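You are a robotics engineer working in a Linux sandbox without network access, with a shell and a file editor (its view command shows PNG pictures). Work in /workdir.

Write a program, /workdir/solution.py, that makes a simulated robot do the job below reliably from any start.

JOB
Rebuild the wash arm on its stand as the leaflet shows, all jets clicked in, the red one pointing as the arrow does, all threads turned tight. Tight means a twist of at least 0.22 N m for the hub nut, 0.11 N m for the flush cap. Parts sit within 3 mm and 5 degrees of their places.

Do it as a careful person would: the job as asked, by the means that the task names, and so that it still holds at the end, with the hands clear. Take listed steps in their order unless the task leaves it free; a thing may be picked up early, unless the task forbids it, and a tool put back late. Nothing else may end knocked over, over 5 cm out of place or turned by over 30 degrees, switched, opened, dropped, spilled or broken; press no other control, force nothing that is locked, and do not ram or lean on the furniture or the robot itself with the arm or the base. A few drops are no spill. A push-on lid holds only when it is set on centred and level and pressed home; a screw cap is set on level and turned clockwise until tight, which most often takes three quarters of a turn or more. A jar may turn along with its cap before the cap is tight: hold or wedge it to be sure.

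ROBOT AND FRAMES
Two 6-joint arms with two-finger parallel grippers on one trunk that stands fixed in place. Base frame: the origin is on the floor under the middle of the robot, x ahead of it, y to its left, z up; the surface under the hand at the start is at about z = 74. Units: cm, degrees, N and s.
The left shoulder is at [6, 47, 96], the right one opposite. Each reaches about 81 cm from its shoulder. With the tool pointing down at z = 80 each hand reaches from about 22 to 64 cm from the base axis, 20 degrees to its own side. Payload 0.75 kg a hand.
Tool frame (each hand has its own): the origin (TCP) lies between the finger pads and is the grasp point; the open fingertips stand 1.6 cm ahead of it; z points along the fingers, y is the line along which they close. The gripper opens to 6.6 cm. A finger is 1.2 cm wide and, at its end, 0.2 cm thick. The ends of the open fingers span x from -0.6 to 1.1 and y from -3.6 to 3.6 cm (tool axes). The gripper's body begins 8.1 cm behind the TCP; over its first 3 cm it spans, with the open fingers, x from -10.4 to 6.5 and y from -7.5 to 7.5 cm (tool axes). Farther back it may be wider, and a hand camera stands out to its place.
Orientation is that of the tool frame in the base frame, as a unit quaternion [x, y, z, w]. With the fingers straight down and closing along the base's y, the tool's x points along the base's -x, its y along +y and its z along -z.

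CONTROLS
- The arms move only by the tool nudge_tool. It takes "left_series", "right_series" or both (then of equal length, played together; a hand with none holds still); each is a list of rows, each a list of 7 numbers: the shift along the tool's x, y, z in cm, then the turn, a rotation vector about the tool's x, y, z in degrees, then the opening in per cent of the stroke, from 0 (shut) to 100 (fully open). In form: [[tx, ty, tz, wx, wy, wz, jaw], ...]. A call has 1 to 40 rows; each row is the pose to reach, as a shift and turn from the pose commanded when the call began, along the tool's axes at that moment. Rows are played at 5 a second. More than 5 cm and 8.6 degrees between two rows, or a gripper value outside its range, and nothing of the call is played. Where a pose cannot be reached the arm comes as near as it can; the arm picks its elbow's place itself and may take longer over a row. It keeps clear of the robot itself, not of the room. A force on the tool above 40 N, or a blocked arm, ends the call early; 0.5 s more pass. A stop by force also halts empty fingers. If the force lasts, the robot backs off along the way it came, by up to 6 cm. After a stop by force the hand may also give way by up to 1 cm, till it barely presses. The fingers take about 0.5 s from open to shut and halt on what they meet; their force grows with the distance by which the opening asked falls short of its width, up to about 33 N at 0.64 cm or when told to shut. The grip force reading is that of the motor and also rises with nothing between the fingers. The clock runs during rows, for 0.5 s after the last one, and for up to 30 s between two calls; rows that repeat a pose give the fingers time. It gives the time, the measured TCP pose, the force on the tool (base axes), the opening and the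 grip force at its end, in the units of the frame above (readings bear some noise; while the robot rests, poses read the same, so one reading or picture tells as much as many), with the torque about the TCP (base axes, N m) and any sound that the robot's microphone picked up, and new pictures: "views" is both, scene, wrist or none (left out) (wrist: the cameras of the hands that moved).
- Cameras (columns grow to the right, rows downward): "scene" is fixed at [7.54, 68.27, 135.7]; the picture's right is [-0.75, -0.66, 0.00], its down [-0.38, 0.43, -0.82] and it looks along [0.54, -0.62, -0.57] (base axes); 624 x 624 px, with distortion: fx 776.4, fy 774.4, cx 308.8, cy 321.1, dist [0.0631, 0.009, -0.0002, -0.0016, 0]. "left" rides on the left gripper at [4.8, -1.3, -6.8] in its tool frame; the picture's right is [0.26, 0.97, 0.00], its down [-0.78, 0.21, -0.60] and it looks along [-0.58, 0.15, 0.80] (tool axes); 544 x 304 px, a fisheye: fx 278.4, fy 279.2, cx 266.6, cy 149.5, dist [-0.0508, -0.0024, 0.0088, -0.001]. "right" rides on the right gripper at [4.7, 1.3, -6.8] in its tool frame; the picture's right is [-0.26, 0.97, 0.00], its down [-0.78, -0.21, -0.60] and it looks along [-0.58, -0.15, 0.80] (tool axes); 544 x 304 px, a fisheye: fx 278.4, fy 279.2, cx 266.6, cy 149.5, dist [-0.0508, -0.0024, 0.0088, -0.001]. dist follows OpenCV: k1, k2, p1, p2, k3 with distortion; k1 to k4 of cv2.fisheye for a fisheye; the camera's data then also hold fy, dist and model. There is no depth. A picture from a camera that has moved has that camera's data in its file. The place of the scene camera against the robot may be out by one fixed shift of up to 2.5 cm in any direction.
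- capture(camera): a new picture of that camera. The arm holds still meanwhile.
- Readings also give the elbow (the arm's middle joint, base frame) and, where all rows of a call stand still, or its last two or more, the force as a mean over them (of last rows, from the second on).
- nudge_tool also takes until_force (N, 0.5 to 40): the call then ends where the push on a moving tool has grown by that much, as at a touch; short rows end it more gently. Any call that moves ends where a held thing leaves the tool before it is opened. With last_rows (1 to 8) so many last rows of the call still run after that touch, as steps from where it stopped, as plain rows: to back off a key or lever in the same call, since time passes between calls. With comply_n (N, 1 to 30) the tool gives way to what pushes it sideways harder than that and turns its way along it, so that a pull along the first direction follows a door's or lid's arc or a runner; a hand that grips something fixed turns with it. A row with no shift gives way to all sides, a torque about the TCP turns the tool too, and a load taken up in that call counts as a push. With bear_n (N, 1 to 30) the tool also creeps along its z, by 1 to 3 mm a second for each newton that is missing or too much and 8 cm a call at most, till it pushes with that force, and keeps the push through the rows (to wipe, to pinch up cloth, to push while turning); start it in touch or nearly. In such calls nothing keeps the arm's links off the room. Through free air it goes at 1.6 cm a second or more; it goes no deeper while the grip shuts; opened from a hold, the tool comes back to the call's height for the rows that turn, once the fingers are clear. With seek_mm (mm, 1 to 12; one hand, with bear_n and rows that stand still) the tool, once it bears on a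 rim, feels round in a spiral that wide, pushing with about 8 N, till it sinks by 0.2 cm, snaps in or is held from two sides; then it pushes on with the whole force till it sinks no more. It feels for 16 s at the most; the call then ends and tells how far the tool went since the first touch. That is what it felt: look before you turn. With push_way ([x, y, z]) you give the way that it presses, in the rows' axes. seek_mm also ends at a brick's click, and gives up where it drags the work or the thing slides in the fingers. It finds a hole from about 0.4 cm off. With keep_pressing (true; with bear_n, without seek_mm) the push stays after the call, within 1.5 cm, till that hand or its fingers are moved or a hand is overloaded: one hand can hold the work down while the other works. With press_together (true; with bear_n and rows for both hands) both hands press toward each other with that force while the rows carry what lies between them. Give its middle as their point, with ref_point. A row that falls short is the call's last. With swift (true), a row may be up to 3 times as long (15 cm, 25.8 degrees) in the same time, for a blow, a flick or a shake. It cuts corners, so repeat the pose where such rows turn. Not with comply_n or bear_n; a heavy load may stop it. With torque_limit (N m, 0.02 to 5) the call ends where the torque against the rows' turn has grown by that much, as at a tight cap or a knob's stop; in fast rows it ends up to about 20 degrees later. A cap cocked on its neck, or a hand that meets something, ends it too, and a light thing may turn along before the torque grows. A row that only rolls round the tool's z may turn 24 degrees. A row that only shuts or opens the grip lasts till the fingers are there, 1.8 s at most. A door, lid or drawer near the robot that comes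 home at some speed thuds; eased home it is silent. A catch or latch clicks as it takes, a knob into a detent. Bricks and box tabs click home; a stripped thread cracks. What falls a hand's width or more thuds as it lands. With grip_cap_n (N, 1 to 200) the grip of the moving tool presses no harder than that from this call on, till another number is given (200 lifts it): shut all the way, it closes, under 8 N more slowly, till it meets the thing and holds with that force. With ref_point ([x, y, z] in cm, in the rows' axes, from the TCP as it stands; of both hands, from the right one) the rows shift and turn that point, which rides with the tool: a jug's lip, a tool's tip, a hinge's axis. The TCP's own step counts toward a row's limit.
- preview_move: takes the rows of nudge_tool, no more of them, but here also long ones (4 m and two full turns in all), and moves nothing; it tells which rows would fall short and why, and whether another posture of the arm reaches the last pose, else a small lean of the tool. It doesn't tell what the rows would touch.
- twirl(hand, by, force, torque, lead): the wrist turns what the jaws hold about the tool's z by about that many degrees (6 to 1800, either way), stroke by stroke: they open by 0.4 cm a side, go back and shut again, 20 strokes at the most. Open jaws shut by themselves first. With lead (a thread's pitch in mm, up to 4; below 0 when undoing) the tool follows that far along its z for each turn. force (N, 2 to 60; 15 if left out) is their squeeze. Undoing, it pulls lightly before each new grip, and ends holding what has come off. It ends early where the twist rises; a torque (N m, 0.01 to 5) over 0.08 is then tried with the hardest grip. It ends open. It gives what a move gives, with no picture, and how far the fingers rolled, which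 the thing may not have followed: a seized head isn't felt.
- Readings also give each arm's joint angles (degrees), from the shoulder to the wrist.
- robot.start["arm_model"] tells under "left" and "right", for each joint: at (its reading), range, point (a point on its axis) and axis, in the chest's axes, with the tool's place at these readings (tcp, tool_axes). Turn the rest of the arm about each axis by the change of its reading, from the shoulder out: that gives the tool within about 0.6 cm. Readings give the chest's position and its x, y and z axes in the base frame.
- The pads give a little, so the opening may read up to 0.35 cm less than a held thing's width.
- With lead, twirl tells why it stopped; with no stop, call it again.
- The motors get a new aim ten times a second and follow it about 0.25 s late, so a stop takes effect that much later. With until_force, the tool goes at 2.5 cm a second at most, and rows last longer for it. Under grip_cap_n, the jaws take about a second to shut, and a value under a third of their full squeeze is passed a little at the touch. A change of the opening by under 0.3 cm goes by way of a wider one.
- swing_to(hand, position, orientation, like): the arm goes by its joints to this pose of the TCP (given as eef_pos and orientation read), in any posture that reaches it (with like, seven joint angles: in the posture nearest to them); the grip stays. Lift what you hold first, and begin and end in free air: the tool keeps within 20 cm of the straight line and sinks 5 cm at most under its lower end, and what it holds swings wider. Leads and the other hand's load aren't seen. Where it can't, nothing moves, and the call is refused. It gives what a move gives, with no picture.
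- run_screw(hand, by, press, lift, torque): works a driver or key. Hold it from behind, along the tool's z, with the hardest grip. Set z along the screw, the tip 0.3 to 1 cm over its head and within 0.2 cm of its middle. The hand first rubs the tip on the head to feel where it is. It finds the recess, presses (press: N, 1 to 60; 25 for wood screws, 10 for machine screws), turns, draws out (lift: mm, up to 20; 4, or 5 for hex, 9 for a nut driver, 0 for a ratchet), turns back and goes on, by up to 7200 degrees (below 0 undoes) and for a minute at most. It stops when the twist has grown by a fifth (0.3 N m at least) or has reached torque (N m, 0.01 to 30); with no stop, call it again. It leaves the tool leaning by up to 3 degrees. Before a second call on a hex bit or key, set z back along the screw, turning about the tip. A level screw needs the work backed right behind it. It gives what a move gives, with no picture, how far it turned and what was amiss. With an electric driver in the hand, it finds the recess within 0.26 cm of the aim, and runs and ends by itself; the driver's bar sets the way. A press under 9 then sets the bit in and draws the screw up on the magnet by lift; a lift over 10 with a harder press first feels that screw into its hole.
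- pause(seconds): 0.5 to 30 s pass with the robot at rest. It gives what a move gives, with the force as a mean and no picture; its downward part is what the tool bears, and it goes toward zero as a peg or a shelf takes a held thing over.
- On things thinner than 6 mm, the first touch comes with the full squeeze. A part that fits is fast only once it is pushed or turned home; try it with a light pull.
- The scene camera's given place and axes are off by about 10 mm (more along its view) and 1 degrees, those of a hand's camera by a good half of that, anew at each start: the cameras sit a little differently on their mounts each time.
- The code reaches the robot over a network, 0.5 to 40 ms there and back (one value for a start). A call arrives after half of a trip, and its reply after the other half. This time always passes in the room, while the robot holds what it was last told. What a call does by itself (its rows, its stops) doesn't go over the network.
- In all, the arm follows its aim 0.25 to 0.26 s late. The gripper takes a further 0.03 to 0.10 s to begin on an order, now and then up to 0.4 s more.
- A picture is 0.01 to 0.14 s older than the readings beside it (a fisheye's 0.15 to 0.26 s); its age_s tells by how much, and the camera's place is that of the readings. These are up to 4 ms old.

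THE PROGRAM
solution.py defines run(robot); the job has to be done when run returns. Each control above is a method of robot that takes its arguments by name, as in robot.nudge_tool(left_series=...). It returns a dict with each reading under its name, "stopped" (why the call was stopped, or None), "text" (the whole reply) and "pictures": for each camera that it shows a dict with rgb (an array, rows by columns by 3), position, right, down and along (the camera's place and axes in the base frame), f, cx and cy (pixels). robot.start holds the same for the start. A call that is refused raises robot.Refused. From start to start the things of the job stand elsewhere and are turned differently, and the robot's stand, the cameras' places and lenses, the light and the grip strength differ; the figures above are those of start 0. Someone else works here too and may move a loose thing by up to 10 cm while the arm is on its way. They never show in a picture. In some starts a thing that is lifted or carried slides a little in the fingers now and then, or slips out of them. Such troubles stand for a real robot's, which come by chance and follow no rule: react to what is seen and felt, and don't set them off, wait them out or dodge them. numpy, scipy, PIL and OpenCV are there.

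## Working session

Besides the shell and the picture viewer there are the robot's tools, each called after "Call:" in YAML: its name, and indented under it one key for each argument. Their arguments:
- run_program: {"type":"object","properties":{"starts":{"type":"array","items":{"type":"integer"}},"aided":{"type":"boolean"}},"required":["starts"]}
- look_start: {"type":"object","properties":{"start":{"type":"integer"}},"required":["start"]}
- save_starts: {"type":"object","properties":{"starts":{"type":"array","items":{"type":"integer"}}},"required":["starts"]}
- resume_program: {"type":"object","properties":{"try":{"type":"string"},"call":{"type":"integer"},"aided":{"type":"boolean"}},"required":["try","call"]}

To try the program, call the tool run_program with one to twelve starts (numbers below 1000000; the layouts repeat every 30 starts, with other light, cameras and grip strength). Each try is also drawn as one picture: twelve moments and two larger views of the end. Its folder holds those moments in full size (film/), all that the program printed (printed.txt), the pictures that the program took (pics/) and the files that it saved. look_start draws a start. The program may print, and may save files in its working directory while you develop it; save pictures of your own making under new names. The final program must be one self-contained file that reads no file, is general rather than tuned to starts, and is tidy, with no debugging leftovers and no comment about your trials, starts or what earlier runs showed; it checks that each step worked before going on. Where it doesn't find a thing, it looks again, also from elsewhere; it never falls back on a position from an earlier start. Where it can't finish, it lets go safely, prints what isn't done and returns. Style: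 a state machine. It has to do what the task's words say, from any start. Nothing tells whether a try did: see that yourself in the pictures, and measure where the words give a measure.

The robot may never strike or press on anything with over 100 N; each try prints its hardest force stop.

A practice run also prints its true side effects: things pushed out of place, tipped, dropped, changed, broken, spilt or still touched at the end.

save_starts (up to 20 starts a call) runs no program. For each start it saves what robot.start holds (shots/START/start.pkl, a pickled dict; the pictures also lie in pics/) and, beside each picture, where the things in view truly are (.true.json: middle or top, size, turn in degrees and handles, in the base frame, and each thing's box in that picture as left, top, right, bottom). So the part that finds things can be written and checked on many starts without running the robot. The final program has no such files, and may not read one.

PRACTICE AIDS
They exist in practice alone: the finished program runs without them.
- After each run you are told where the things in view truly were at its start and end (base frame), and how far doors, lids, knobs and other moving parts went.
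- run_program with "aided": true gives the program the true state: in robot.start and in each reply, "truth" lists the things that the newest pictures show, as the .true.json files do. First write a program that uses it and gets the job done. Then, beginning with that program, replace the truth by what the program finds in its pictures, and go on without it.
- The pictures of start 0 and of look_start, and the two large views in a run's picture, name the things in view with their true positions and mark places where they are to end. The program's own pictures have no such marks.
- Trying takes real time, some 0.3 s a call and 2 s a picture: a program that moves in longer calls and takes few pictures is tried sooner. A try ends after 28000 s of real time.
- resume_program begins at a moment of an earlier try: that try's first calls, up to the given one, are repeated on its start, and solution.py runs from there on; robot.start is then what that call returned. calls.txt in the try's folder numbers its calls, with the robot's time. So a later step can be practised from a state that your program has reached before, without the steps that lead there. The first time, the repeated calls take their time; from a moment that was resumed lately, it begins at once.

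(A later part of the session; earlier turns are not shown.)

```bash
cd /workdir; cat src/h_job.py
```

```text
# ---------------------------------------------------------------- the job

# Poses of the left hand's survey, mirrored for the right: x, y, z, yaw, pitch, roll and the opening.
# The last two, with the fingers half shut, serve the calibration.
SURVEY = [(43, 10, 97, -145, -10, -5, STROKE), (50, 22, 92, -90, -15, 0, STROKE), (56, 29, 94, -65, -10, -5, STROKE),
          (54, 23, 93, -60, -5, 0, STROKE), (30, 3, 94, -15, -15, 0, STROKE), (30, 32, 94, -15, -10, -5, STROKE),
          (56, 37, 94, 25, 0, 0, STROKE), (57, 39, 95, 55, -10, 0, STROKE), (53, 35, 94, 70, -15, 0, STROKE),
          (46, 32, 94, 135, -15, -5, STROKE), (44, 24, 88, 10, 12, 15, 2.5), (42, 18, 86, -50, 10, -15, 2.5)]
HOVER, PECK = 0.35, 0.6
MOST_SETBACKS = 3


class Job:
    """The state machine: each state is a method that gives the next state."""

    def __init__(self, robot):
        self.robot, self.arms = robot, [Arm(robot, side) for side in SIGN]
        self.things, self.doubted, self.fitted = [], set(), {}
        self.setbacks, self.moves = Counter(), Counter()
        self.arm, self.seat, self.ground = self.arms[0], SEATS[0], None
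        self.part = self.grasp = self.held = self.purpose = None
        self.shift = self.spots = self.upright = self.spin = None

    def run(self):
        state = self.survey
        while state:
            state = self.step(state)

    def step(self, state):
        try:
            return state()
        except (Trouble, self.robot.Refused) as trouble:
            print(f"{self.seat.kind.name}, {state.__name__}: {trouble}")
            self.setbacks[self.seat] += 1
            if state == self.give_up:
                return None
            return self.recover if self.setbacks[self.seat] <= MOST_SETBACKS else self.give_up

    # ---- what is known

    def known(self, kind):
        return [thing for thing in self.things if thing.kind is kind]

    def loose(self, *kinds):
        return [thing for thing in self.things if thing.kind in kinds and thing not in self.fitted.values()]

    def others(self, *things):
        return [thing for thing in self.things if thing not in things]

    @property
    def stand(self):
        return self.known(STAND)[0]

    def place(self, height=0.0):
        """The point at this height over the stand's foot on the axis of the present seat."""
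        return self.stand.pose.place([self.seat.x, 0, height])

    def move_stand(self, pose):
        """Takes the stand, with all that is fitted on it, to be at this pose."""
        self.stand.pose = pose
        for seat, part in self.fitted.items():
            part.pose = pose @ flat(seat.x, 0, 0, seat.height)

    def seat_part(self):
        """Notes that the part sits on its seat. The stand's frame follows the wash arm's."""
        reverse = self.part.kind is WASH_ARM and abs(wrap(self.part.pose.yaw - self.stand.pose.yaw)) > 90
        self.fitted[self.seat] = self.part
        self.move_stand(flat(*self.stand.pose.p[:2], self.stand.pose.yaw + 180 * reverse))

    # ---- looking

    def use(self, arm):
        """Makes room for an arm."""
        self.arm = arm
        for other in self.arms:
            if other is not arm:
                other.park()

    def tour(self, poses):
        views = []
        for arm in self.arms:
            self.use(arm)
            arm.travel(arm.reachable(arm.tool + Z * max(0.0, 93 - arm.tool.p[2])))
            s = SIGN[arm.side]
            for x, y, z, yaw, pitch, roll, opening in poses:
                arm.go(Pose((x, y * s, z), downward(yaw * s, pitch, roll * s)), opening=opening, step=4.0)
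                arm.resync()
                views.append(arm.look())
        return views

    def inspect(self, point, distance, sides=(-45, 45)):
        """Pictures of a place from several sides, by the nearer hand."""
        self.use(min(self.arms, key=lambda arm: arm.distance(point) - 8 * (arm is self.arm)))
        arm, views = self.arm, []
        for side in sides:
            tool = viewpoint(arm, point, arm.bearing(point) + side, distance, cloud_of(self.things))
            if tool:
                arm.travel(tool, STROKE)
                views.append(arm.look())
        return views

    def see_stand(self, views, slack):
        """Refits the stand, which may be off by slack, by the thing that carries the present seat."""
        carrier = self.known(self.seat.carrier)[0]
        self.move_stand(flat(*self.stand.pose.p[:2], self.stand.pose.yaw))
        before = carrier.pose
        carrier.expect((slack, slack, 0.1, 0.3, 0.3, 4 * slack), pivot=before.local(self.place(DECK)))
        score = refit(carrier, views, self.things)
        motion, carrier.pose = carrier.pose @ before.inverse(), before
        if score < 0.35:
            self.doubted.add(self.stand)
            raise Trouble("the stand isn't where it was")
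        self.move_stand(motion @ self.stand.pose)

    def see_part(self, view):
        """Refits the loose part."""
        part, before = self.part, self.part.pose
        tilt = 0.5 if before.tilt < 1 else 3.0
        part.expect((0.2, 0.2, 0.06, tilt, tilt, 1.0 if part.kind is WASH_ARM else 5.0))
        refit(part, [view], self.things)
        if merit(part, [view], self.things) < 0.4:
            part.pose = before
            raise Trouble(f"the {part.kind.name} isn't where it was")

    def see_held(self, view):
        """Refits the part between the fingers, where it may have slid."""
        part = self.part
        part.pose = view.tool @ self.held
        spread = (0.2, 0.03, 0.12, 1.0, 4.0, 3.0 if part.kind in (DRIVE_JET, WASH_ARM) else 1.0)
        part.expect(spread, view.tool.R, self.held.local([PAD_MIDDLE, 0, FINGERTIP - 0.5]))
        if refit(part, [view], ()) < 0.25:
            raise Trouble(f"the {part.kind.name} doesn't show between the fingers")
        self.held = view.tool.inverse() @ part.pose

    # ---- handling

    def grip(self):
        """Shuts the fingers on the part and checks that they have it."""
        self.arm.grip(0.0)
        if abs(self.arm.width + 0.1 - 2 * GRIPS[self.part.kind].radius) > 0.4:
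            raise Trouble(f"the fingers have shut to {self.arm.width} cm on the {self.part.kind.name}")

    def release(self, play=0.5):
        self.arm.grip(2 * (GRIPS[self.part.kind].radius + play))
        self.held = None

    def reach_for(self, see):
        """Brings the open fingers round the thing to be gripped, looking on the way."""
        arm, part, grasp = self.arm, self.part, self.grasp

        def over(rise):
            tool = part.pose @ grasp.held.inverse()
            return tool + way_out(tool) * rise
        tips = grasp.tool.place([PAD_MIDDLE, 0, FINGERTIP])[2]
        rise = min(2.5, part.cloud[:, 2].max() - tips + 0.4)
        arm.travel(arm.reachable(over(rise + 4.5)), grasp.opening)
        see(arm.look())
        arm.go(arm.reachable(over(rise + 1.5)))
        for _ in range(3):
            arm.land(over(rise))
            see(arm.look())
            if norm((over(rise).p - arm.tool.p)[:2]) < 0.14:
                break
        arm.sink(over(0))

    def carry(self, goal):
        """Takes the held part up, across and down to a tool pose; the wash arm is kept level."""
        arm = self.arm
        if self.part.kind is not WASH_ARM:
            return arm.travel(arm.reachable(goal))
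        path = swept(arm, *[tool + Z * (TRAVEL_HEIGHT + 1 - tool.p[2]) for tool in (arm.tool, goal)])
        if path is None:
            raise Trouble("the wash arm can't be kept level on its way")
        arm.go(*path, arm.reachable(goal), step=2.0)
        arm.resync()

    def tool_at(self, height, aside=0 * Z):
        """The tool's pose that has the held part at this height over the present seat."""
        return self.stand.pose @ flat(self.seat.x, 0, self.spin, height) @ self.held.inverse() + aside

    def height(self):
        return self.stand.pose.local(self.arm.tool.place(self.held.p))[2]

    # ---- states: finding things and deciding

    def survey(self):
        self.things = take_stock(self.tour(SURVEY))
        self.doubted = {thing for thing in self.loose(*PARTS) if thing.pose.tilt > 1}
        return self.choose

    def search(self):
        """Looks over the whole counter anew for all that isn't fitted."""
        views = self.tour(SURVEY[:-2])
        if not self.fitted:
            self.things = []
        elif self.stand in self.doubted:
            self.refind_stand(views, COUNTER)
        self.things, self.doubted = self.others(*self.loose(WASH_ARM, *PARTS)), set()
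        for kind, count in INVENTORY.items():
            if len(self.known(kind)) < count:
                self.things += find(kind, views, COUNTER, self.things, count - len(self.known(kind)))
        if not (self.known(STAND) and self.loose(self.seat.kind)):
            raise Trouble(f"the stand or the {self.seat.kind.name} is nowhere to be seen")
        return self.choose

    def refind_stand(self, views, area):
        found = find(STAND, views, area, self.others(self.stand, *self.fitted.values()))
        if found:
            pose = found[0].pose
            self.move_stand(pose @ flat(0, 0, 180 * (abs(wrap(pose.yaw - self.stand.pose.yaw)) > 90), 0))
            self.doubted.discard(self.stand)
        return found

    def look_again(self):
        """Looks for a thing in doubt from nearby, then from farther off."""
        thing = self.stand if self.stand in self.doubted else self.part
        for distance, reach, sides in ((17, 4, (-45, 45)), (26, 15, (-70, 0, 70)))[thing is self.stand:]:
            views, area = self.inspect(thing.middle, distance, sides), around(thing.middle, reach)
            if thing is self.stand:
                if self.refind_stand(views, area):
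                    return self.choose
            elif views:
                for found in find(thing.kind, views, area, self.others(thing)):
                    moved, thing.pose = norm(found.middle - thing.middle), found.pose
                    if distance < 20 or moved < 1:
                        self.doubted.discard(thing)
                    return self.choose
        return self.search

    def choose(self):
        """Takes up the next step of the leaflet."""
        seats = [seat for seat in SEATS if seat not in self.fitted]
        if not seats:
            return self.review
        self.seat = seats[0]
        if not (self.known(STAND) and self.loose(self.seat.kind)):
            return self.search
        if self.stand in self.doubted:
            return self.look_again
        self.shift, self.ground = plan_drag(self.arms, self.stand, seats, self.loose(WASH_ARM, *BOARDS, *PARTS))
        reach = UPRIGHT_REACH + 1.5 + 12 * math.sin(math.radians(GRIPS[self.seat.kind].lean))
        if (min(arm.distance(self.place()) for arm in self.arms) < reach
                and (self.fitted or self.moves[STAND] > 1 or norm(self.shift) < 3)):
            self.shift, self.ground = 0 * Z, footprint(self.stand.pose, 16, 1.6)
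        blocking = in_the_way(self.loose(*PARTS), self.ground) if self.shift.any() or self.seat.kind is WASH_ARM else []
        if blocking:
            self.part = max(blocking, key=lambda thing: thing.axis[2])
            return self.look_again if self.unsure() else self.plan_clearing
        if self.shift.any():
            return self.drag
        self.part = min(self.loose(self.seat.kind), key=self.effort)
        return self.look_again if self.unsure() else self.plan_fitting

    def effort(self, part):
        """Parts that stand upright within reach of the seat's arm are taken first."""
        arm = min(self.arms, key=lambda arm: arm.distance(self.place()))
        return 0.3 * part.pose.tilt + max(arm.distance(part.middle), 50) + 20 * self.setbacks[part] - 60 * (part is self.part)

    def unsure(self):
        return self.part in self.doubted

    def plan_fitting(self):
        self.grasp = plan_fit(self.arms, self.part, self.seat, self.stand.pose, self.others(self.part))
        if self.grasp is None:
            return self.plan_clearing
        self.purpose = self.insert
        return self.pick

    def plan_clearing(self):
        """Plans to set the part down at a free spot from which it can be fitted, upright if that can be."""
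        part, others = self.part, self.others(self.part)
        self.moves[part] += 1
        if self.moves[part] > 6 or part.kind is WASH_ARM:
            raise Trouble(f"there is no way to fit the {part.kind.name} from where it is")
        seat = next(seat for seat in SEATS if seat.kind is part.kind and seat not in self.fitted)
        place = self.stand.pose.place([seat.x, 0, 0]) + self.shift
        fitter = min(self.arms, key=lambda arm: arm.distance(place))
        taken_points = np.r_[cloud_of(others), self.ground]
        for self.upright, arms in itertools.product((True, False), ([fitter], self.arms)):
            self.spots = free_spots(arms, taken_points, (place + part.middle) / 2)
            self.grasp = plan_rest(self.arms, part, self.spots, others, self.upright)
            if self.grasp:
                self.purpose = self.put_down
                return self.pick
        raise Trouble(f"the {part.kind.name} can't be gripped where it is")

    # ---- states: moving things

    def drag(self):
        """Draws the stand over the counter, by its collar or by the wash arm's hub."""
        self.moves[STAND] += 1
        self.part = self.fitted.get(SEATS[1], self.stand)
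        self.grasp, shift = plan_haul(self.arms, self.stand, self.part, self.shift, self.others(self.part))
        if self.grasp is None or self.moves[STAND] > 8:
            raise Trouble("the stand can't be brought within reach")
        arm = self.grasp.arm
        self.use(arm)
        self.reach_for(lambda view: self.see_stand([view], 0.3))
        self.grip()
        start, held, force = arm.tool, arm.tool.inverse() @ self.stand.pose, 8.0
        way, length = shift / norm(shift), norm(shift)
        for _ in range(int(length) + 10):
            gone = (arm.tool.p - start.p) @ way
            if gone > length - 0.7:
                break
            aim = start + way * min(length, gone + 2.0)
            pull = (aim.p - arm.tool.p) * [1, 1, 0]
            stopped = arm.play([arm.pushing(arm.joints(aim), pull / norm(pull) * force + 4 * Z)] * 3)
            force = min(15.0, max(2.0, force - 3 if stopped else force + 0.8 * ((aim.p - arm.tool.p) @ way - 0.5)))
            if arm.width < 3:
                break
            self.move_stand(flat(*arm.tool.place(held.p)[:2], self.stand.pose.yaw))
        arm.relax()
        self.release(0.85)
        arm.withdraw(8.0)
        self.doubted.add(self.stand)
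        return self.choose

    def pick(self):
        arm, part = self.grasp.arm, self.part
        self.use(arm)
        arm.snapped = False
        self.reach_for(self.see_part)
        self.grip()
        held = arm.tool.inverse() @ part.pose
        point = held.place(Z * GRIPS[part.kind].heights[0])
        self.held = held.turned(swing(held.R[:, 2], held.R[:, 2] * [1, 0, 1] / norm(held.R[::2, 2])), point) + -point * Y
        arm.go(arm.reachable(arm.tool + Z * 3.5), step=0.7)
        arm.resync()
        self.see_held(arm.look())
        return self.purpose

    def put_down(self):
        arm, part = self.arm, self.part
        anywhere = free_spots([arm], np.r_[cloud_of(self.others(part)), self.ground], arm.tool.p, 20)
        for spots, self.upright in ((self.spots, self.upright), (anywhere, True), (anywhere, False)):
            pose = stowing(arm, part.kind, self.held, spots, self.others(part), self.upright)[1]
            if pose:
                break
        else:
            raise Trouble(f"there is no place for the {part.kind.name}")
        self.carry(pose @ self.held.inverse() + Z * 3)
        self.see_held(arm.look())
        if self.upright:
            pose = flat(*pose.p[:2], pose.yaw)
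        goal = pose @ self.held.inverse()
        arm.land(goal + Z * 0.4, 0.15, 2)
        arm.sink(goal + Z * -0.25)
        arm.relax()
        part.pose = pose
        self.release()
        arm.withdraw(5.0)
        if not self.upright:
            self.doubted.add(part)
        return self.choose

    # ---- states: fitting a part

    def insert(self):
        """Brings the held part over its seat, lines it up by sight and tries whether it enters."""
        arm, seat = self.arm, self.seat
        tool = fitting(arm, seat, self.stand.pose, self.held, self.others(self.part), arm.tool)[1]
        if tool is None:
            raise Trouble(f"the {seat.kind.name} can't be fitted as it is held")
        self.spin = (self.stand.pose.inverse() @ tool @ self.held).yaw
        self.carry(self.tool_at(seat.entry + 4.0))
        self.sight(0.6)
        arm.go(arm.reachable(self.tool_at(seat.entry + 2.0)))
        for aside in np.r_[[0 * Z] * 2, circle(4) * 0.1]:
            for _ in range(4):
                arm.land(self.tool_at(seat.entry + HOVER, aside), 0.05)
                self.sight(0.15)
                if norm((self.tool_at(seat.entry + HOVER, aside).place(self.held.p) - arm.tool.place(self.held.p))[:2]) < 0.07:
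                    break
            arm.sink(self.tool_at(seat.entry - PECK, aside))
            if self.height() < seat.entry - PECK / 2:
                return self.screw if seat.kind in THREADS else self.click if seat.kind in (JET, DRIVE_JET) else self.lower
            arm.go(arm.reachable(self.tool_at(seat.entry + 1.5)), step=0.7)
            arm.resync()
        raise Trouble(f"the {seat.kind.name} doesn't go on")

    def sight(self, slack):
        view = self.arm.look()
        self.see_held(view)
        self.see_stand([view], slack)

    def lower(self):
        """Slides the bush, the wash arm or the washer down the spindle, and rocks it where it catches."""
        arm, seat = self.arm, self.seat
        for rock in (0, 0, 2, -2, 4, -4):
            arm.go(self.tool_at(seat.height - 0.4).turned(turn(Z * rock), self.place()), step=0.4, relax=False)
            if self.height() < seat.height + 0.25:
                arm.relax()
                self.release()
                return self.check
        raise Trouble(f"the {seat.kind.name} sticks on the spindle")

    def click(self):
        """Presses the jet till it snaps in, and lets go while still pressing."""
        arm = self.arm
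        for force in (5, 8, 11, 14, 18):
            arm.press(force)
            if arm.snapped:
                arm.press(3)
                self.release(0.4)
                return self.check
        raise Trouble(f"the {self.seat.kind.name} doesn't click in")

    def screw(self):
        """Turns the nut or the cap down, stroke by stroke, and tightens it."""
        arm, seat, thread = self.arm, self.seat, THREADS[self.seat.kind]
        arm.go(self.tool_at(seat.height + 0.2), step=0.3, relax=False)
        height, grip = self.height(), GRIPS[seat.kind]
        arm.relax()

        def round_by(angle, lead):
            """Readings along a turn about the seat's axis, clockwise from above."""
            start = flat(*self.place()[:2], arm.tool.yaw, self.place(height)[2]) @ Pose((0, 0, 0), turn(Z * 180) @ DOWN)
            start = start @ Pose((-PAD_MIDDLE, 0, grip.beyond - FINGERTIP - grip.heights[0]))
            return [arm.joints(start.turned(turn(-Z * a), self.place()) + -Z * lead * a / 360)
                    for a in np.linspace(0, angle, 2 + int(abs(angle) / 7.9))[1:]]
        for _ in range(14):
            before = arm.q[5]
            stopped = arm.play([arm.pushing(q, -1.5 * Z) for q in round_by(ROLL_RANGE - before, thread.pitch)],
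                               torque_limit=0.12)
            height = max(seat.height, height - thread.pitch * (arm.q[5] - before) / 360)
            while stopped and arm.twist < thread.twist and arm.q[5] < ROLL_RANGE + 10:
                arm.run([arm.command + np.eye(6)[5] * 3.0])
            tight = arm.twist >= thread.twist
            arm.relax()
            if tight:
                self.release()
                return self.check
            arm.grip(2 * (grip.radius + 0.7))
            arm.follow(round_by(-ROLL_RANGE - arm.q[5], 0.0))
            self.grip()
        raise Trouble(f"the {seat.kind.name} doesn't get tight")

    def offsets(self, part, seat, views):
        """How far a part is off its seat: aside, in height and in angle; and how well it shows there."""
        pose = part.pose
        part.expect((0.1, 0.1, 0.4, 1.0, 1.0, 1.0 if part.kind is WASH_ARM else 6.0))
        score = refit(part, views, self.things)
        off, part.pose = self.stand.pose.inverse() @ part.pose, pose
        return norm(off.p[:2] - [seat.x, 0]), off.p[2] - seat.height, off.tilt, off.yaw, score

    def check(self):
        """Draws the hand back and looks whether the part sits."""
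        arm, part = self.arm, self.part
        arm.withdraw(5.0)
        self.seat_part()
        view = arm.look()
        self.see_stand([view], 0.4)
        aside, above, tilt, yaw, score = self.offsets(part, self.seat, [view])
        if aside > 0.3 or above > 0.3 or score < 0.3:
            del self.fitted[self.seat]
            raise Trouble(f"the {part.kind.name} doesn't sit")
        return self.choose

    # ---- states: ending and setbacks

    def review(self):
        return self.finish

    def finish(self):
        for arm in self.arms:
            arm.park()

    def recover(self):
        """Gets the hand clear. A part that is still held is tried again; one that isn't is looked for."""
        arm = self.arm
        arm.relax()
        if self.held is not None and arm.width > 0.8:
            arm.go(arm.reachable(arm.tool + Z * max(0.0, TRAVEL_HEIGHT - arm.tool.p[2])), step=0.7)
            arm.resync()
            return self.purpose
        self.held = None
        arm.grip(min(STROKE, max(arm.opening, arm.width + 1.0)))
        arm.withdraw(5.0)
        if self.part in self.loose(WASH_ARM, *PARTS):
            self.doubted.add(self.part)
        return self.choose if self.things else self.survey

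    def give_up(self):
        print("Not done:", ", ".join(seat.kind.name for seat in SEATS if seat not in self.fitted))
        return self.finish


def run(robot):
    Job(robot).run()
```

```bash
cd /workdir; cat src/a_base.py src/c_arm.py
```

```text
"""Rebuilds the wash arm on its stand, in the order of the leaflet.

The hand cameras survey the counter, and the same pictures calibrate both arms. Things are
located by fitting the outlines of their shapes to the edges in the pictures. A state machine
then brings the stand within reach and fits one part after the other. Units: cm, degrees, N, s.
"""
import itertools
import math
from collections import Counter, namedtuple

import cv2
import numpy as np
from scipy import ndimage
from scipy.linalg import block_diag
from scipy.spatial import cKDTree
from scipy.spatial.transform import Rotation

# ---------------------------------------------------------------- geometry

X, Y, Z = np.eye(3)
TABLE = 74.0
DOWN = np.diag([-1.0, 1.0, -1.0])


class Trouble(Exception):
    """A step has not worked; the state machine looks again and retries."""


def norm(v):
    return float(np.linalg.norm(v))


def turn(vector):
    """Rotation matrix of a rotation vector."""
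    return cv2.Rodrigues(np.radians(np.asarray(vector, float)))[0]


def turn_of(matrix):
    """Rotation vector of a rotation matrix."""
    return np.degrees(cv2.Rodrigues(np.ascontiguousarray(matrix))[0].ravel())


def wrap(angle):
    return (angle + 180.0) % 360.0 - 180.0


def heading(v):
    return math.degrees(math.atan2(v[1], v[0]))


def angle_between(a, b):
    return math.degrees(math.acos(min(1.0, max(-1.0, float(a @ b)))))


def swing(a, b):
    """The shortest rotation that takes the direction a to the direction b."""
    axis = np.cross(a, b)
    return turn(axis / max(norm(axis), 1e-9) * angle_between(a, b))


class Pose:
    """A frame: its origin p and its axes, the columns of R."""

    def __init__(self, p=(0, 0, 0), R=None):
        self.p = np.array(p, float)
        self.R = np.eye(3) if R is None else R

    def __matmul__(self, other):
        return Pose(self.p + self.R @ other.p, self.R @ other.R)

    def __add__(self, shift):
        return Pose(self.p + shift, self.R)

    def inverse(self):
        return Pose(-self.p @ self.R, self.R.T)

    def place(self, points):
        return np.asarray(points) @ self.R.T + self.p

    def local(self, points):
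        return (np.asarray(points) - self.p) @ self.R

    def turned(self, R, about):
        return Pose(about + R @ (self.p - about), R @ self.R)

    @property
    def yaw(self):
        return heading(self.R[:, 0])

    @property
    def tilt(self):
        return angle_between(self.R[:, 2], Z)


def flat(x, y, yaw=0.0, z=TABLE):
    return Pose((x, y, z), turn(Z * yaw))


# ---------------------------------------------------------------- arm model

SIGN = {"left": 1.0, "right": -1.0}
UPPER_ARM, FOREARM, HAND = np.array([5.955, 0.0, 30.0]), 30.0, 19.97
JOINT_AXES = (Z, Y, Y, Z, Y, Z)
JOINT_LOW = np.array([-170.0, -95.0, 22.0, -100.0, 18.0, -168.0])
JOINT_HIGH = np.array([170.0, 68.0, 160.0, 100.0, 118.0, 168.0])
STIFFNESS = np.array([43.0, 265.0, 227.0, 10.0, 37.0, 10.0])    # N m per radian
REST_OFFSET = np.array([0.0, -0.9, 0.0, 0.0, -0.4, 0.0])        # command less reading, mid-friction
SLIDING_BAND = np.array([0.07, 0.9, 0.3, 0.05, 0.1, 0.1])
STICKING_BAND = np.array([0.3, 1.3, 1.0, 0.5, 0.7, 0.5])
RUN_UP = np.array([0.6, 2.6, 1.6, 1.0, 1.2, 1.0])
LEAST_TURN = np.array([0.22, 0.0, 1.0, 0.4, 0.0, 0.4])
STROKE = 6.6

# An arm's errors: joint zeros, joint flex, place of the shoulder, place of the camera.
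ZERO, FLEX, BASE_TURN, BASE_SHIFT, EYE_SHIFT, EYE_TURN = (
    slice(0, 6), slice(6, 10), slice(10, 13), slice(13, 16), slice(16, 19), slice(19, 22))
ERROR_SPREAD = np.array([1, 0.6, 0.6, 3, 2, 3] + [0.05, 0.1, 0.4, 0.5] + [0.35] * 3 + [0.4] * 3
                        + [0.55] * 3 + [0.4] * 3)


def shoulder(side):
    return np.array([6.0, 47.0 * SIGN[side], 96.0])


def forward(side, q):
    """The tool's pose, and a point and the direction of each joint's axis."""
    p, R, points, axes = shoulder(side), np.eye(3), [], []
    for angle, axis, link in zip(q, JOINT_AXES, (0 * Z, UPPER_ARM, FOREARM * Z, 0 * Z, 0 * Z, HAND * Z)):
        R = R @ turn(axis * angle)
        points.append(p)
        axes.append(R @ axis)
        p = p + R @ link
    return Pose(p, R), np.array(points), np.array(axes)


def backward(side, tool):
    """Joint angles for a tool pose; the arm is stretched out where the pose is too far."""
    wrist = tool.p - tool.R[:, 2] * HAND - shoulder(side)
    upper, offset = norm(UPPER_ARM), math.atan2(UPPER_ARM[0], UPPER_ARM[2])
    cosine = min(1.0, max(-1.0, (wrist @ wrist - upper ** 2 - FOREARM ** 2) / (2 * upper * FOREARM)))
    bend = math.acos(cosine)
    lean = (math.atan2(math.hypot(wrist[0], wrist[1]), wrist[2])
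            - math.atan2(FOREARM * math.sin(bend), upper + FOREARM * cosine))
    M = (turn(Z * heading(wrist)) @ turn(Y * math.degrees(lean + bend))).T @ tool.R
    return np.degrees([math.atan2(wrist[1], wrist[0]), lean - offset, bend + offset,
                       math.atan2(M[1, 2], M[0, 2]), math.acos(min(1.0, M[2, 2])),
                       math.atan2(M[2, 1], -M[2, 0])])


def weight_torques(side, q):
    """Torques of the links' weight on the shoulder, the elbow and the first two wrist joints."""
    tool, points, axes = forward(side, q)
    centres = np.array([points[1:3].mean(0), points[2:4].mean(0), points[4] + tool.R[:, 2] * 7])
    loads = np.array([[0.8, 0.7, 0.9], [0, 0.7, 0.9], [0, 0, 0.9], [0, 0, 0.9]]) * 0.098
    levers = loads @ centres - loads.sum(1)[:, None] * points[1:5]
    return levers[:, 0] * axes[1:5, 1] - levers[:, 1] * axes[1:5, 0]


def camera_mount(side, errors=None):
    """The hand camera in the tool's frame."""
    s = -SIGN[side]
    u, _, v = np.linalg.svd([[-0.2555 * s, -0.776, -0.5767], [0.9668, -0.205 * s, -0.1523 * s],
                             [0.0, -0.5965, 0.8026]])
    mount = Pose((4.79, 1.25 * s, -6.79), u @ v)
    if errors is None:
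        return mount
    return Pose(mount.p + errors[EYE_SHIFT], turn(errors[EYE_TURN]) @ mount.R)


def true_tool(side, errors, q):
    """Where the tool really is at these joint readings."""
    q = q + errors[ZERO] + np.r_[0, errors[FLEX] * weight_torques(side, q), 0]
    return forward(side, q)[0].turned(turn(errors[BASE_TURN]), shoulder(side)) + errors[BASE_SHIFT]


# ---------------------------------------------------------------- arm control

TRAVEL_HEIGHT = TABLE + 15.0


def downward(yaw, pitch=0.0, roll=0.0):
    """Fingers down, the camera looking toward yaw; with pitch the fingers lean that way too."""
    return turn(Z * yaw) @ turn(-Y * pitch) @ turn(X * roll) @ DOWN


def way_out(tool):
    """The direction nearest to straight up that doesn't move the fingers sideways."""
    up = Z - tool.R[:, 1] * tool.R[2, 1]
    return up / norm(up)


class Arm:
    """One arm, moved in the calibrated frame, with its joints' friction allowed for."""

    def __init__(self, robot, side):
        self.robot, self.side = robot, side
        self.errors = np.zeros(len(ERROR_SPREAD))
        self.expected, self.sureness = self.errors.copy(), np.diag(ERROR_SPREAD ** -2.0)
        self.offset = REST_OFFSET.copy()
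        self.snapped = False
        self.read(robot.start)
        self.command = self.q.copy()
        self.opening = self.width

    def read(self, reply):
        def value(name):
            return reply[f"{self.side}_{name}"]
        self.q = backward(self.side, Pose(value("eef_pos"), Rotation.from_quat(value("orientation")).as_matrix()))
        self.width = value("gripper_width")
        self.twist = value("wrist_torque")[2]
        heard = "".join(line for line in reply["text"].splitlines() if line.startswith("heard"))
        if "snap" in heard or "pop" in heard:
            self.snapped = heard.rfind("snap") > heard.rfind("pop")

    @property
    def tool(self):
        return true_tool(self.side, self.errors, self.q)

    def distance(self, point):
        return norm((point - shoulder(self.side))[:2])

    def bearing(self, point):
        return heading(point - shoulder(self.side))

    def joints(self, tool):
        """The readings at which the tool really has this pose."""
        return self.corrected(tool, backward(self.side, tool))

    def corrected(self, tool, ideal):
        q = ideal - self.errors[ZERO]
        for _ in range(2):
            q = q + wrap(ideal - backward(self.side, true_tool(self.side, self.errors, q)))
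        return q

    def leeway(self, tool):
        """How far the joints are from their limits at this pose; below 0 it is out of reach."""
        q = backward(self.side, tool) - self.errors[ZERO]
        return float(np.minimum(q - JOINT_LOW, JOINT_HIGH - q).min())

    def play(self, commands, opening=None, **options):
        """Sends joint commands as rows. Gives the reason for a stop, if there was one."""
        if opening is not None:
            self.opening = opening
        jaw = min(100.0, 100.0 * self.opening / STROKE)
        path = [self.command]
        for q in commands:
            a, b = forward(self.side, path[-1])[0], forward(self.side, q)[0]
            rows = 1 + int(max(norm(a.p - b.p) / 4.5, norm(turn_of(a.R.T @ b.R)) / 8.1))
            path += list(np.linspace(path[-1], q, rows + 1)[1:])
        while len(path) > 1:
            origin = forward(self.side, path[0])[0].inverse()
            steps = [origin @ forward(self.side, q)[0] for q in path[1:41]]
            rows = [[round(float(v), 4) for v in (*s.p, *turn_of(s.R), jaw)] for s in steps]
            reply = self.robot.nudge_tool(**{f"{self.side}_series": rows}, **options)
            path = path[len(rows):]
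            self.command = path[0]
            self.read(reply)
            if reply["stopped"] or "out of reach" in reply["text"]:
                self.command = self.q.copy()
                return reply["stopped"] or "out of reach"
        return None

    def run(self, commands, opening=None):
        stopped = self.play(commands, opening)
        if stopped:
            raise Trouble(f"the {self.side} arm was stopped: {stopped}")

    def resync(self):
        """In free air the command lies within the joints' friction of the readings."""
        self.command = self.q + REST_OFFSET + np.clip(self.command - self.q - REST_OFFSET, -STICKING_BAND, STICKING_BAND)
        self.offset = (self.offset + REST_OFFSET) / 2

    def follow(self, path, opening=None, relax=True):
        """Goes through joint readings, leading each joint by its friction."""
        commands, last = [], self.q
        for q in path:
            commands.append(q + self.offset + SLIDING_BAND * np.clip((q - last) / 0.05, -1, 1))
            last = q
        self.run(commands + [commands[-1]] * 2 + [last + self.offset] * relax, opening)

    def line(self, start, goal, step):
        """Readings along a straight line of the TCP, the wrist's joints turning evenly."""
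        a, b = backward(self.side, start), backward(self.side, goal)
        rows = 1 + int(max(norm(goal.p - start.p) / step, abs(b - a).max() / 6.5))
        return [self.joints(Pose(start.p + (goal.p - start.p) * t, forward(self.side, a + (b - a) * t)[0].R))
                for t in np.arange(1, rows + 1) / rows]

    def go(self, *goals, opening=None, step=3.0, relax=True):
        path, start = [], self.tool
        for goal in goals:
            path += self.line(start, goal, step)
            start = goal
        self.follow(path, opening, relax)

    def reachable(self, tool):
        """The pose, drawn toward the shoulder as far as the arm's length demands."""
        inward = -turn(Z * self.bearing(tool.p))[:, 0]
        while backward(self.side, tool)[2] < JOINT_LOW[2] + 3:
            tool = tool + inward * 0.3
        return tool

    def travel(self, goal, opening=None, height=TRAVEL_HEIGHT):
        """Goes up, across and down to a pose in free air."""
        start = self.tool
        over = [self.reachable(t + Z * max(0.0, height - t.p[2])) for t in (start, goal)]
        self.go(*over, goal, opening=opening, step=4.0)
        self.resync()

    def descent(self, goal):
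        """The readings at a pose, and the way that each joint turns as the tool sinks there."""
        q = self.joints(goal)
        way = np.where(self.joints(goal + -0.5 * Z) - q < -0.02, -1.0, 1.0)
        return q, way, [q + self.offset + way * (SLIDING_BAND - RUN_UP * k) for k in (1, 1, 0.5, 0.2)]

    def land(self, goal, tolerance=0.08, tries=4):
        """Comes down exactly on a pose: each try has the same run-up and corrects the last one's error."""
        for attempt in range(tries):
            q, way, run_up = self.descent(goal)
            self.run(run_up + [q + self.offset + way * SLIDING_BAND] * 2)
            self.offset = self.offset + np.clip(q - self.q, -1, 1) * (0.6 if attempt else 0.9)
            miss = goal.p - self.tool.p
            if norm(miss[:2]) < tolerance and abs(miss[2]) < 1.8 * tolerance:
                break

    def sink(self, goal):
        """Goes on down from where it has landed; where it meets something, it leans on it lightly.

        Joints with too little to turn would stick, so they stand still and the others make up for them.
        """
        change = self.joints(goal) - self.q
        still = abs(change) < LEAST_TURN
        tool, points, axes = forward(self.side, self.q + change)
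        slopes = np.radians(np.cross(axes, tool.place(Z * (FINGERTIP + 0.5)) - points))
        moving = slopes * ~still[:, None]
        change = change * ~still + np.linalg.solve(moving @ moving.T + 0.005 * np.eye(6), moving @ (change * still @ slopes))
        lead = np.where(still, self.command - self.q, self.offset + np.sign(change) * SLIDING_BAND)
        shares = np.r_[np.linspace(0, 1, 3 + int(norm(goal.p - self.tool.p) / 1.0))[1:], 1]
        self.run([self.q + lead + change * share for share in shares])

    def pushing(self, q, force):
        """The command under which the tool pushes with a force at these readings."""
        tool, points, axes = forward(self.side, q)
        bend = np.degrees(np.cross(axes, tool.p - points) @ force / 100 / STIFFNESS)
        return q + self.offset + bend + np.clip(bend / 0.1, -1, 1) * SLIDING_BAND

    def press(self, force, rows=3):
        self.run([self.pushing(self.q, -force * Z)] * rows)

    def relax(self):
        """Takes off any push."""
        self.run([self.q + self.offset] * 2)

    def withdraw(self, rise=4.0):
        """Draws the fingers up, away from what lies between them."""
        self.go(self.reachable(self.tool + way_out(self.tool) * rise), step=1.0)
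        self.resync()

    def grip(self, opening):
        self.run([self.command] * 3, opening)

    def look(self):
        self.read(self.robot.pause(seconds=0.5))
        return View(self, self.robot.capture(camera=self.side)["pictures"][self.side])

    def park(self):
        home = Pose((28, 50 * SIGN[self.side], TABLE + 23), DOWN)
        if norm(self.tool.p - home.p) > 4:
            self.travel(home, STROKE, TRAVEL_HEIGHT + 3)
```

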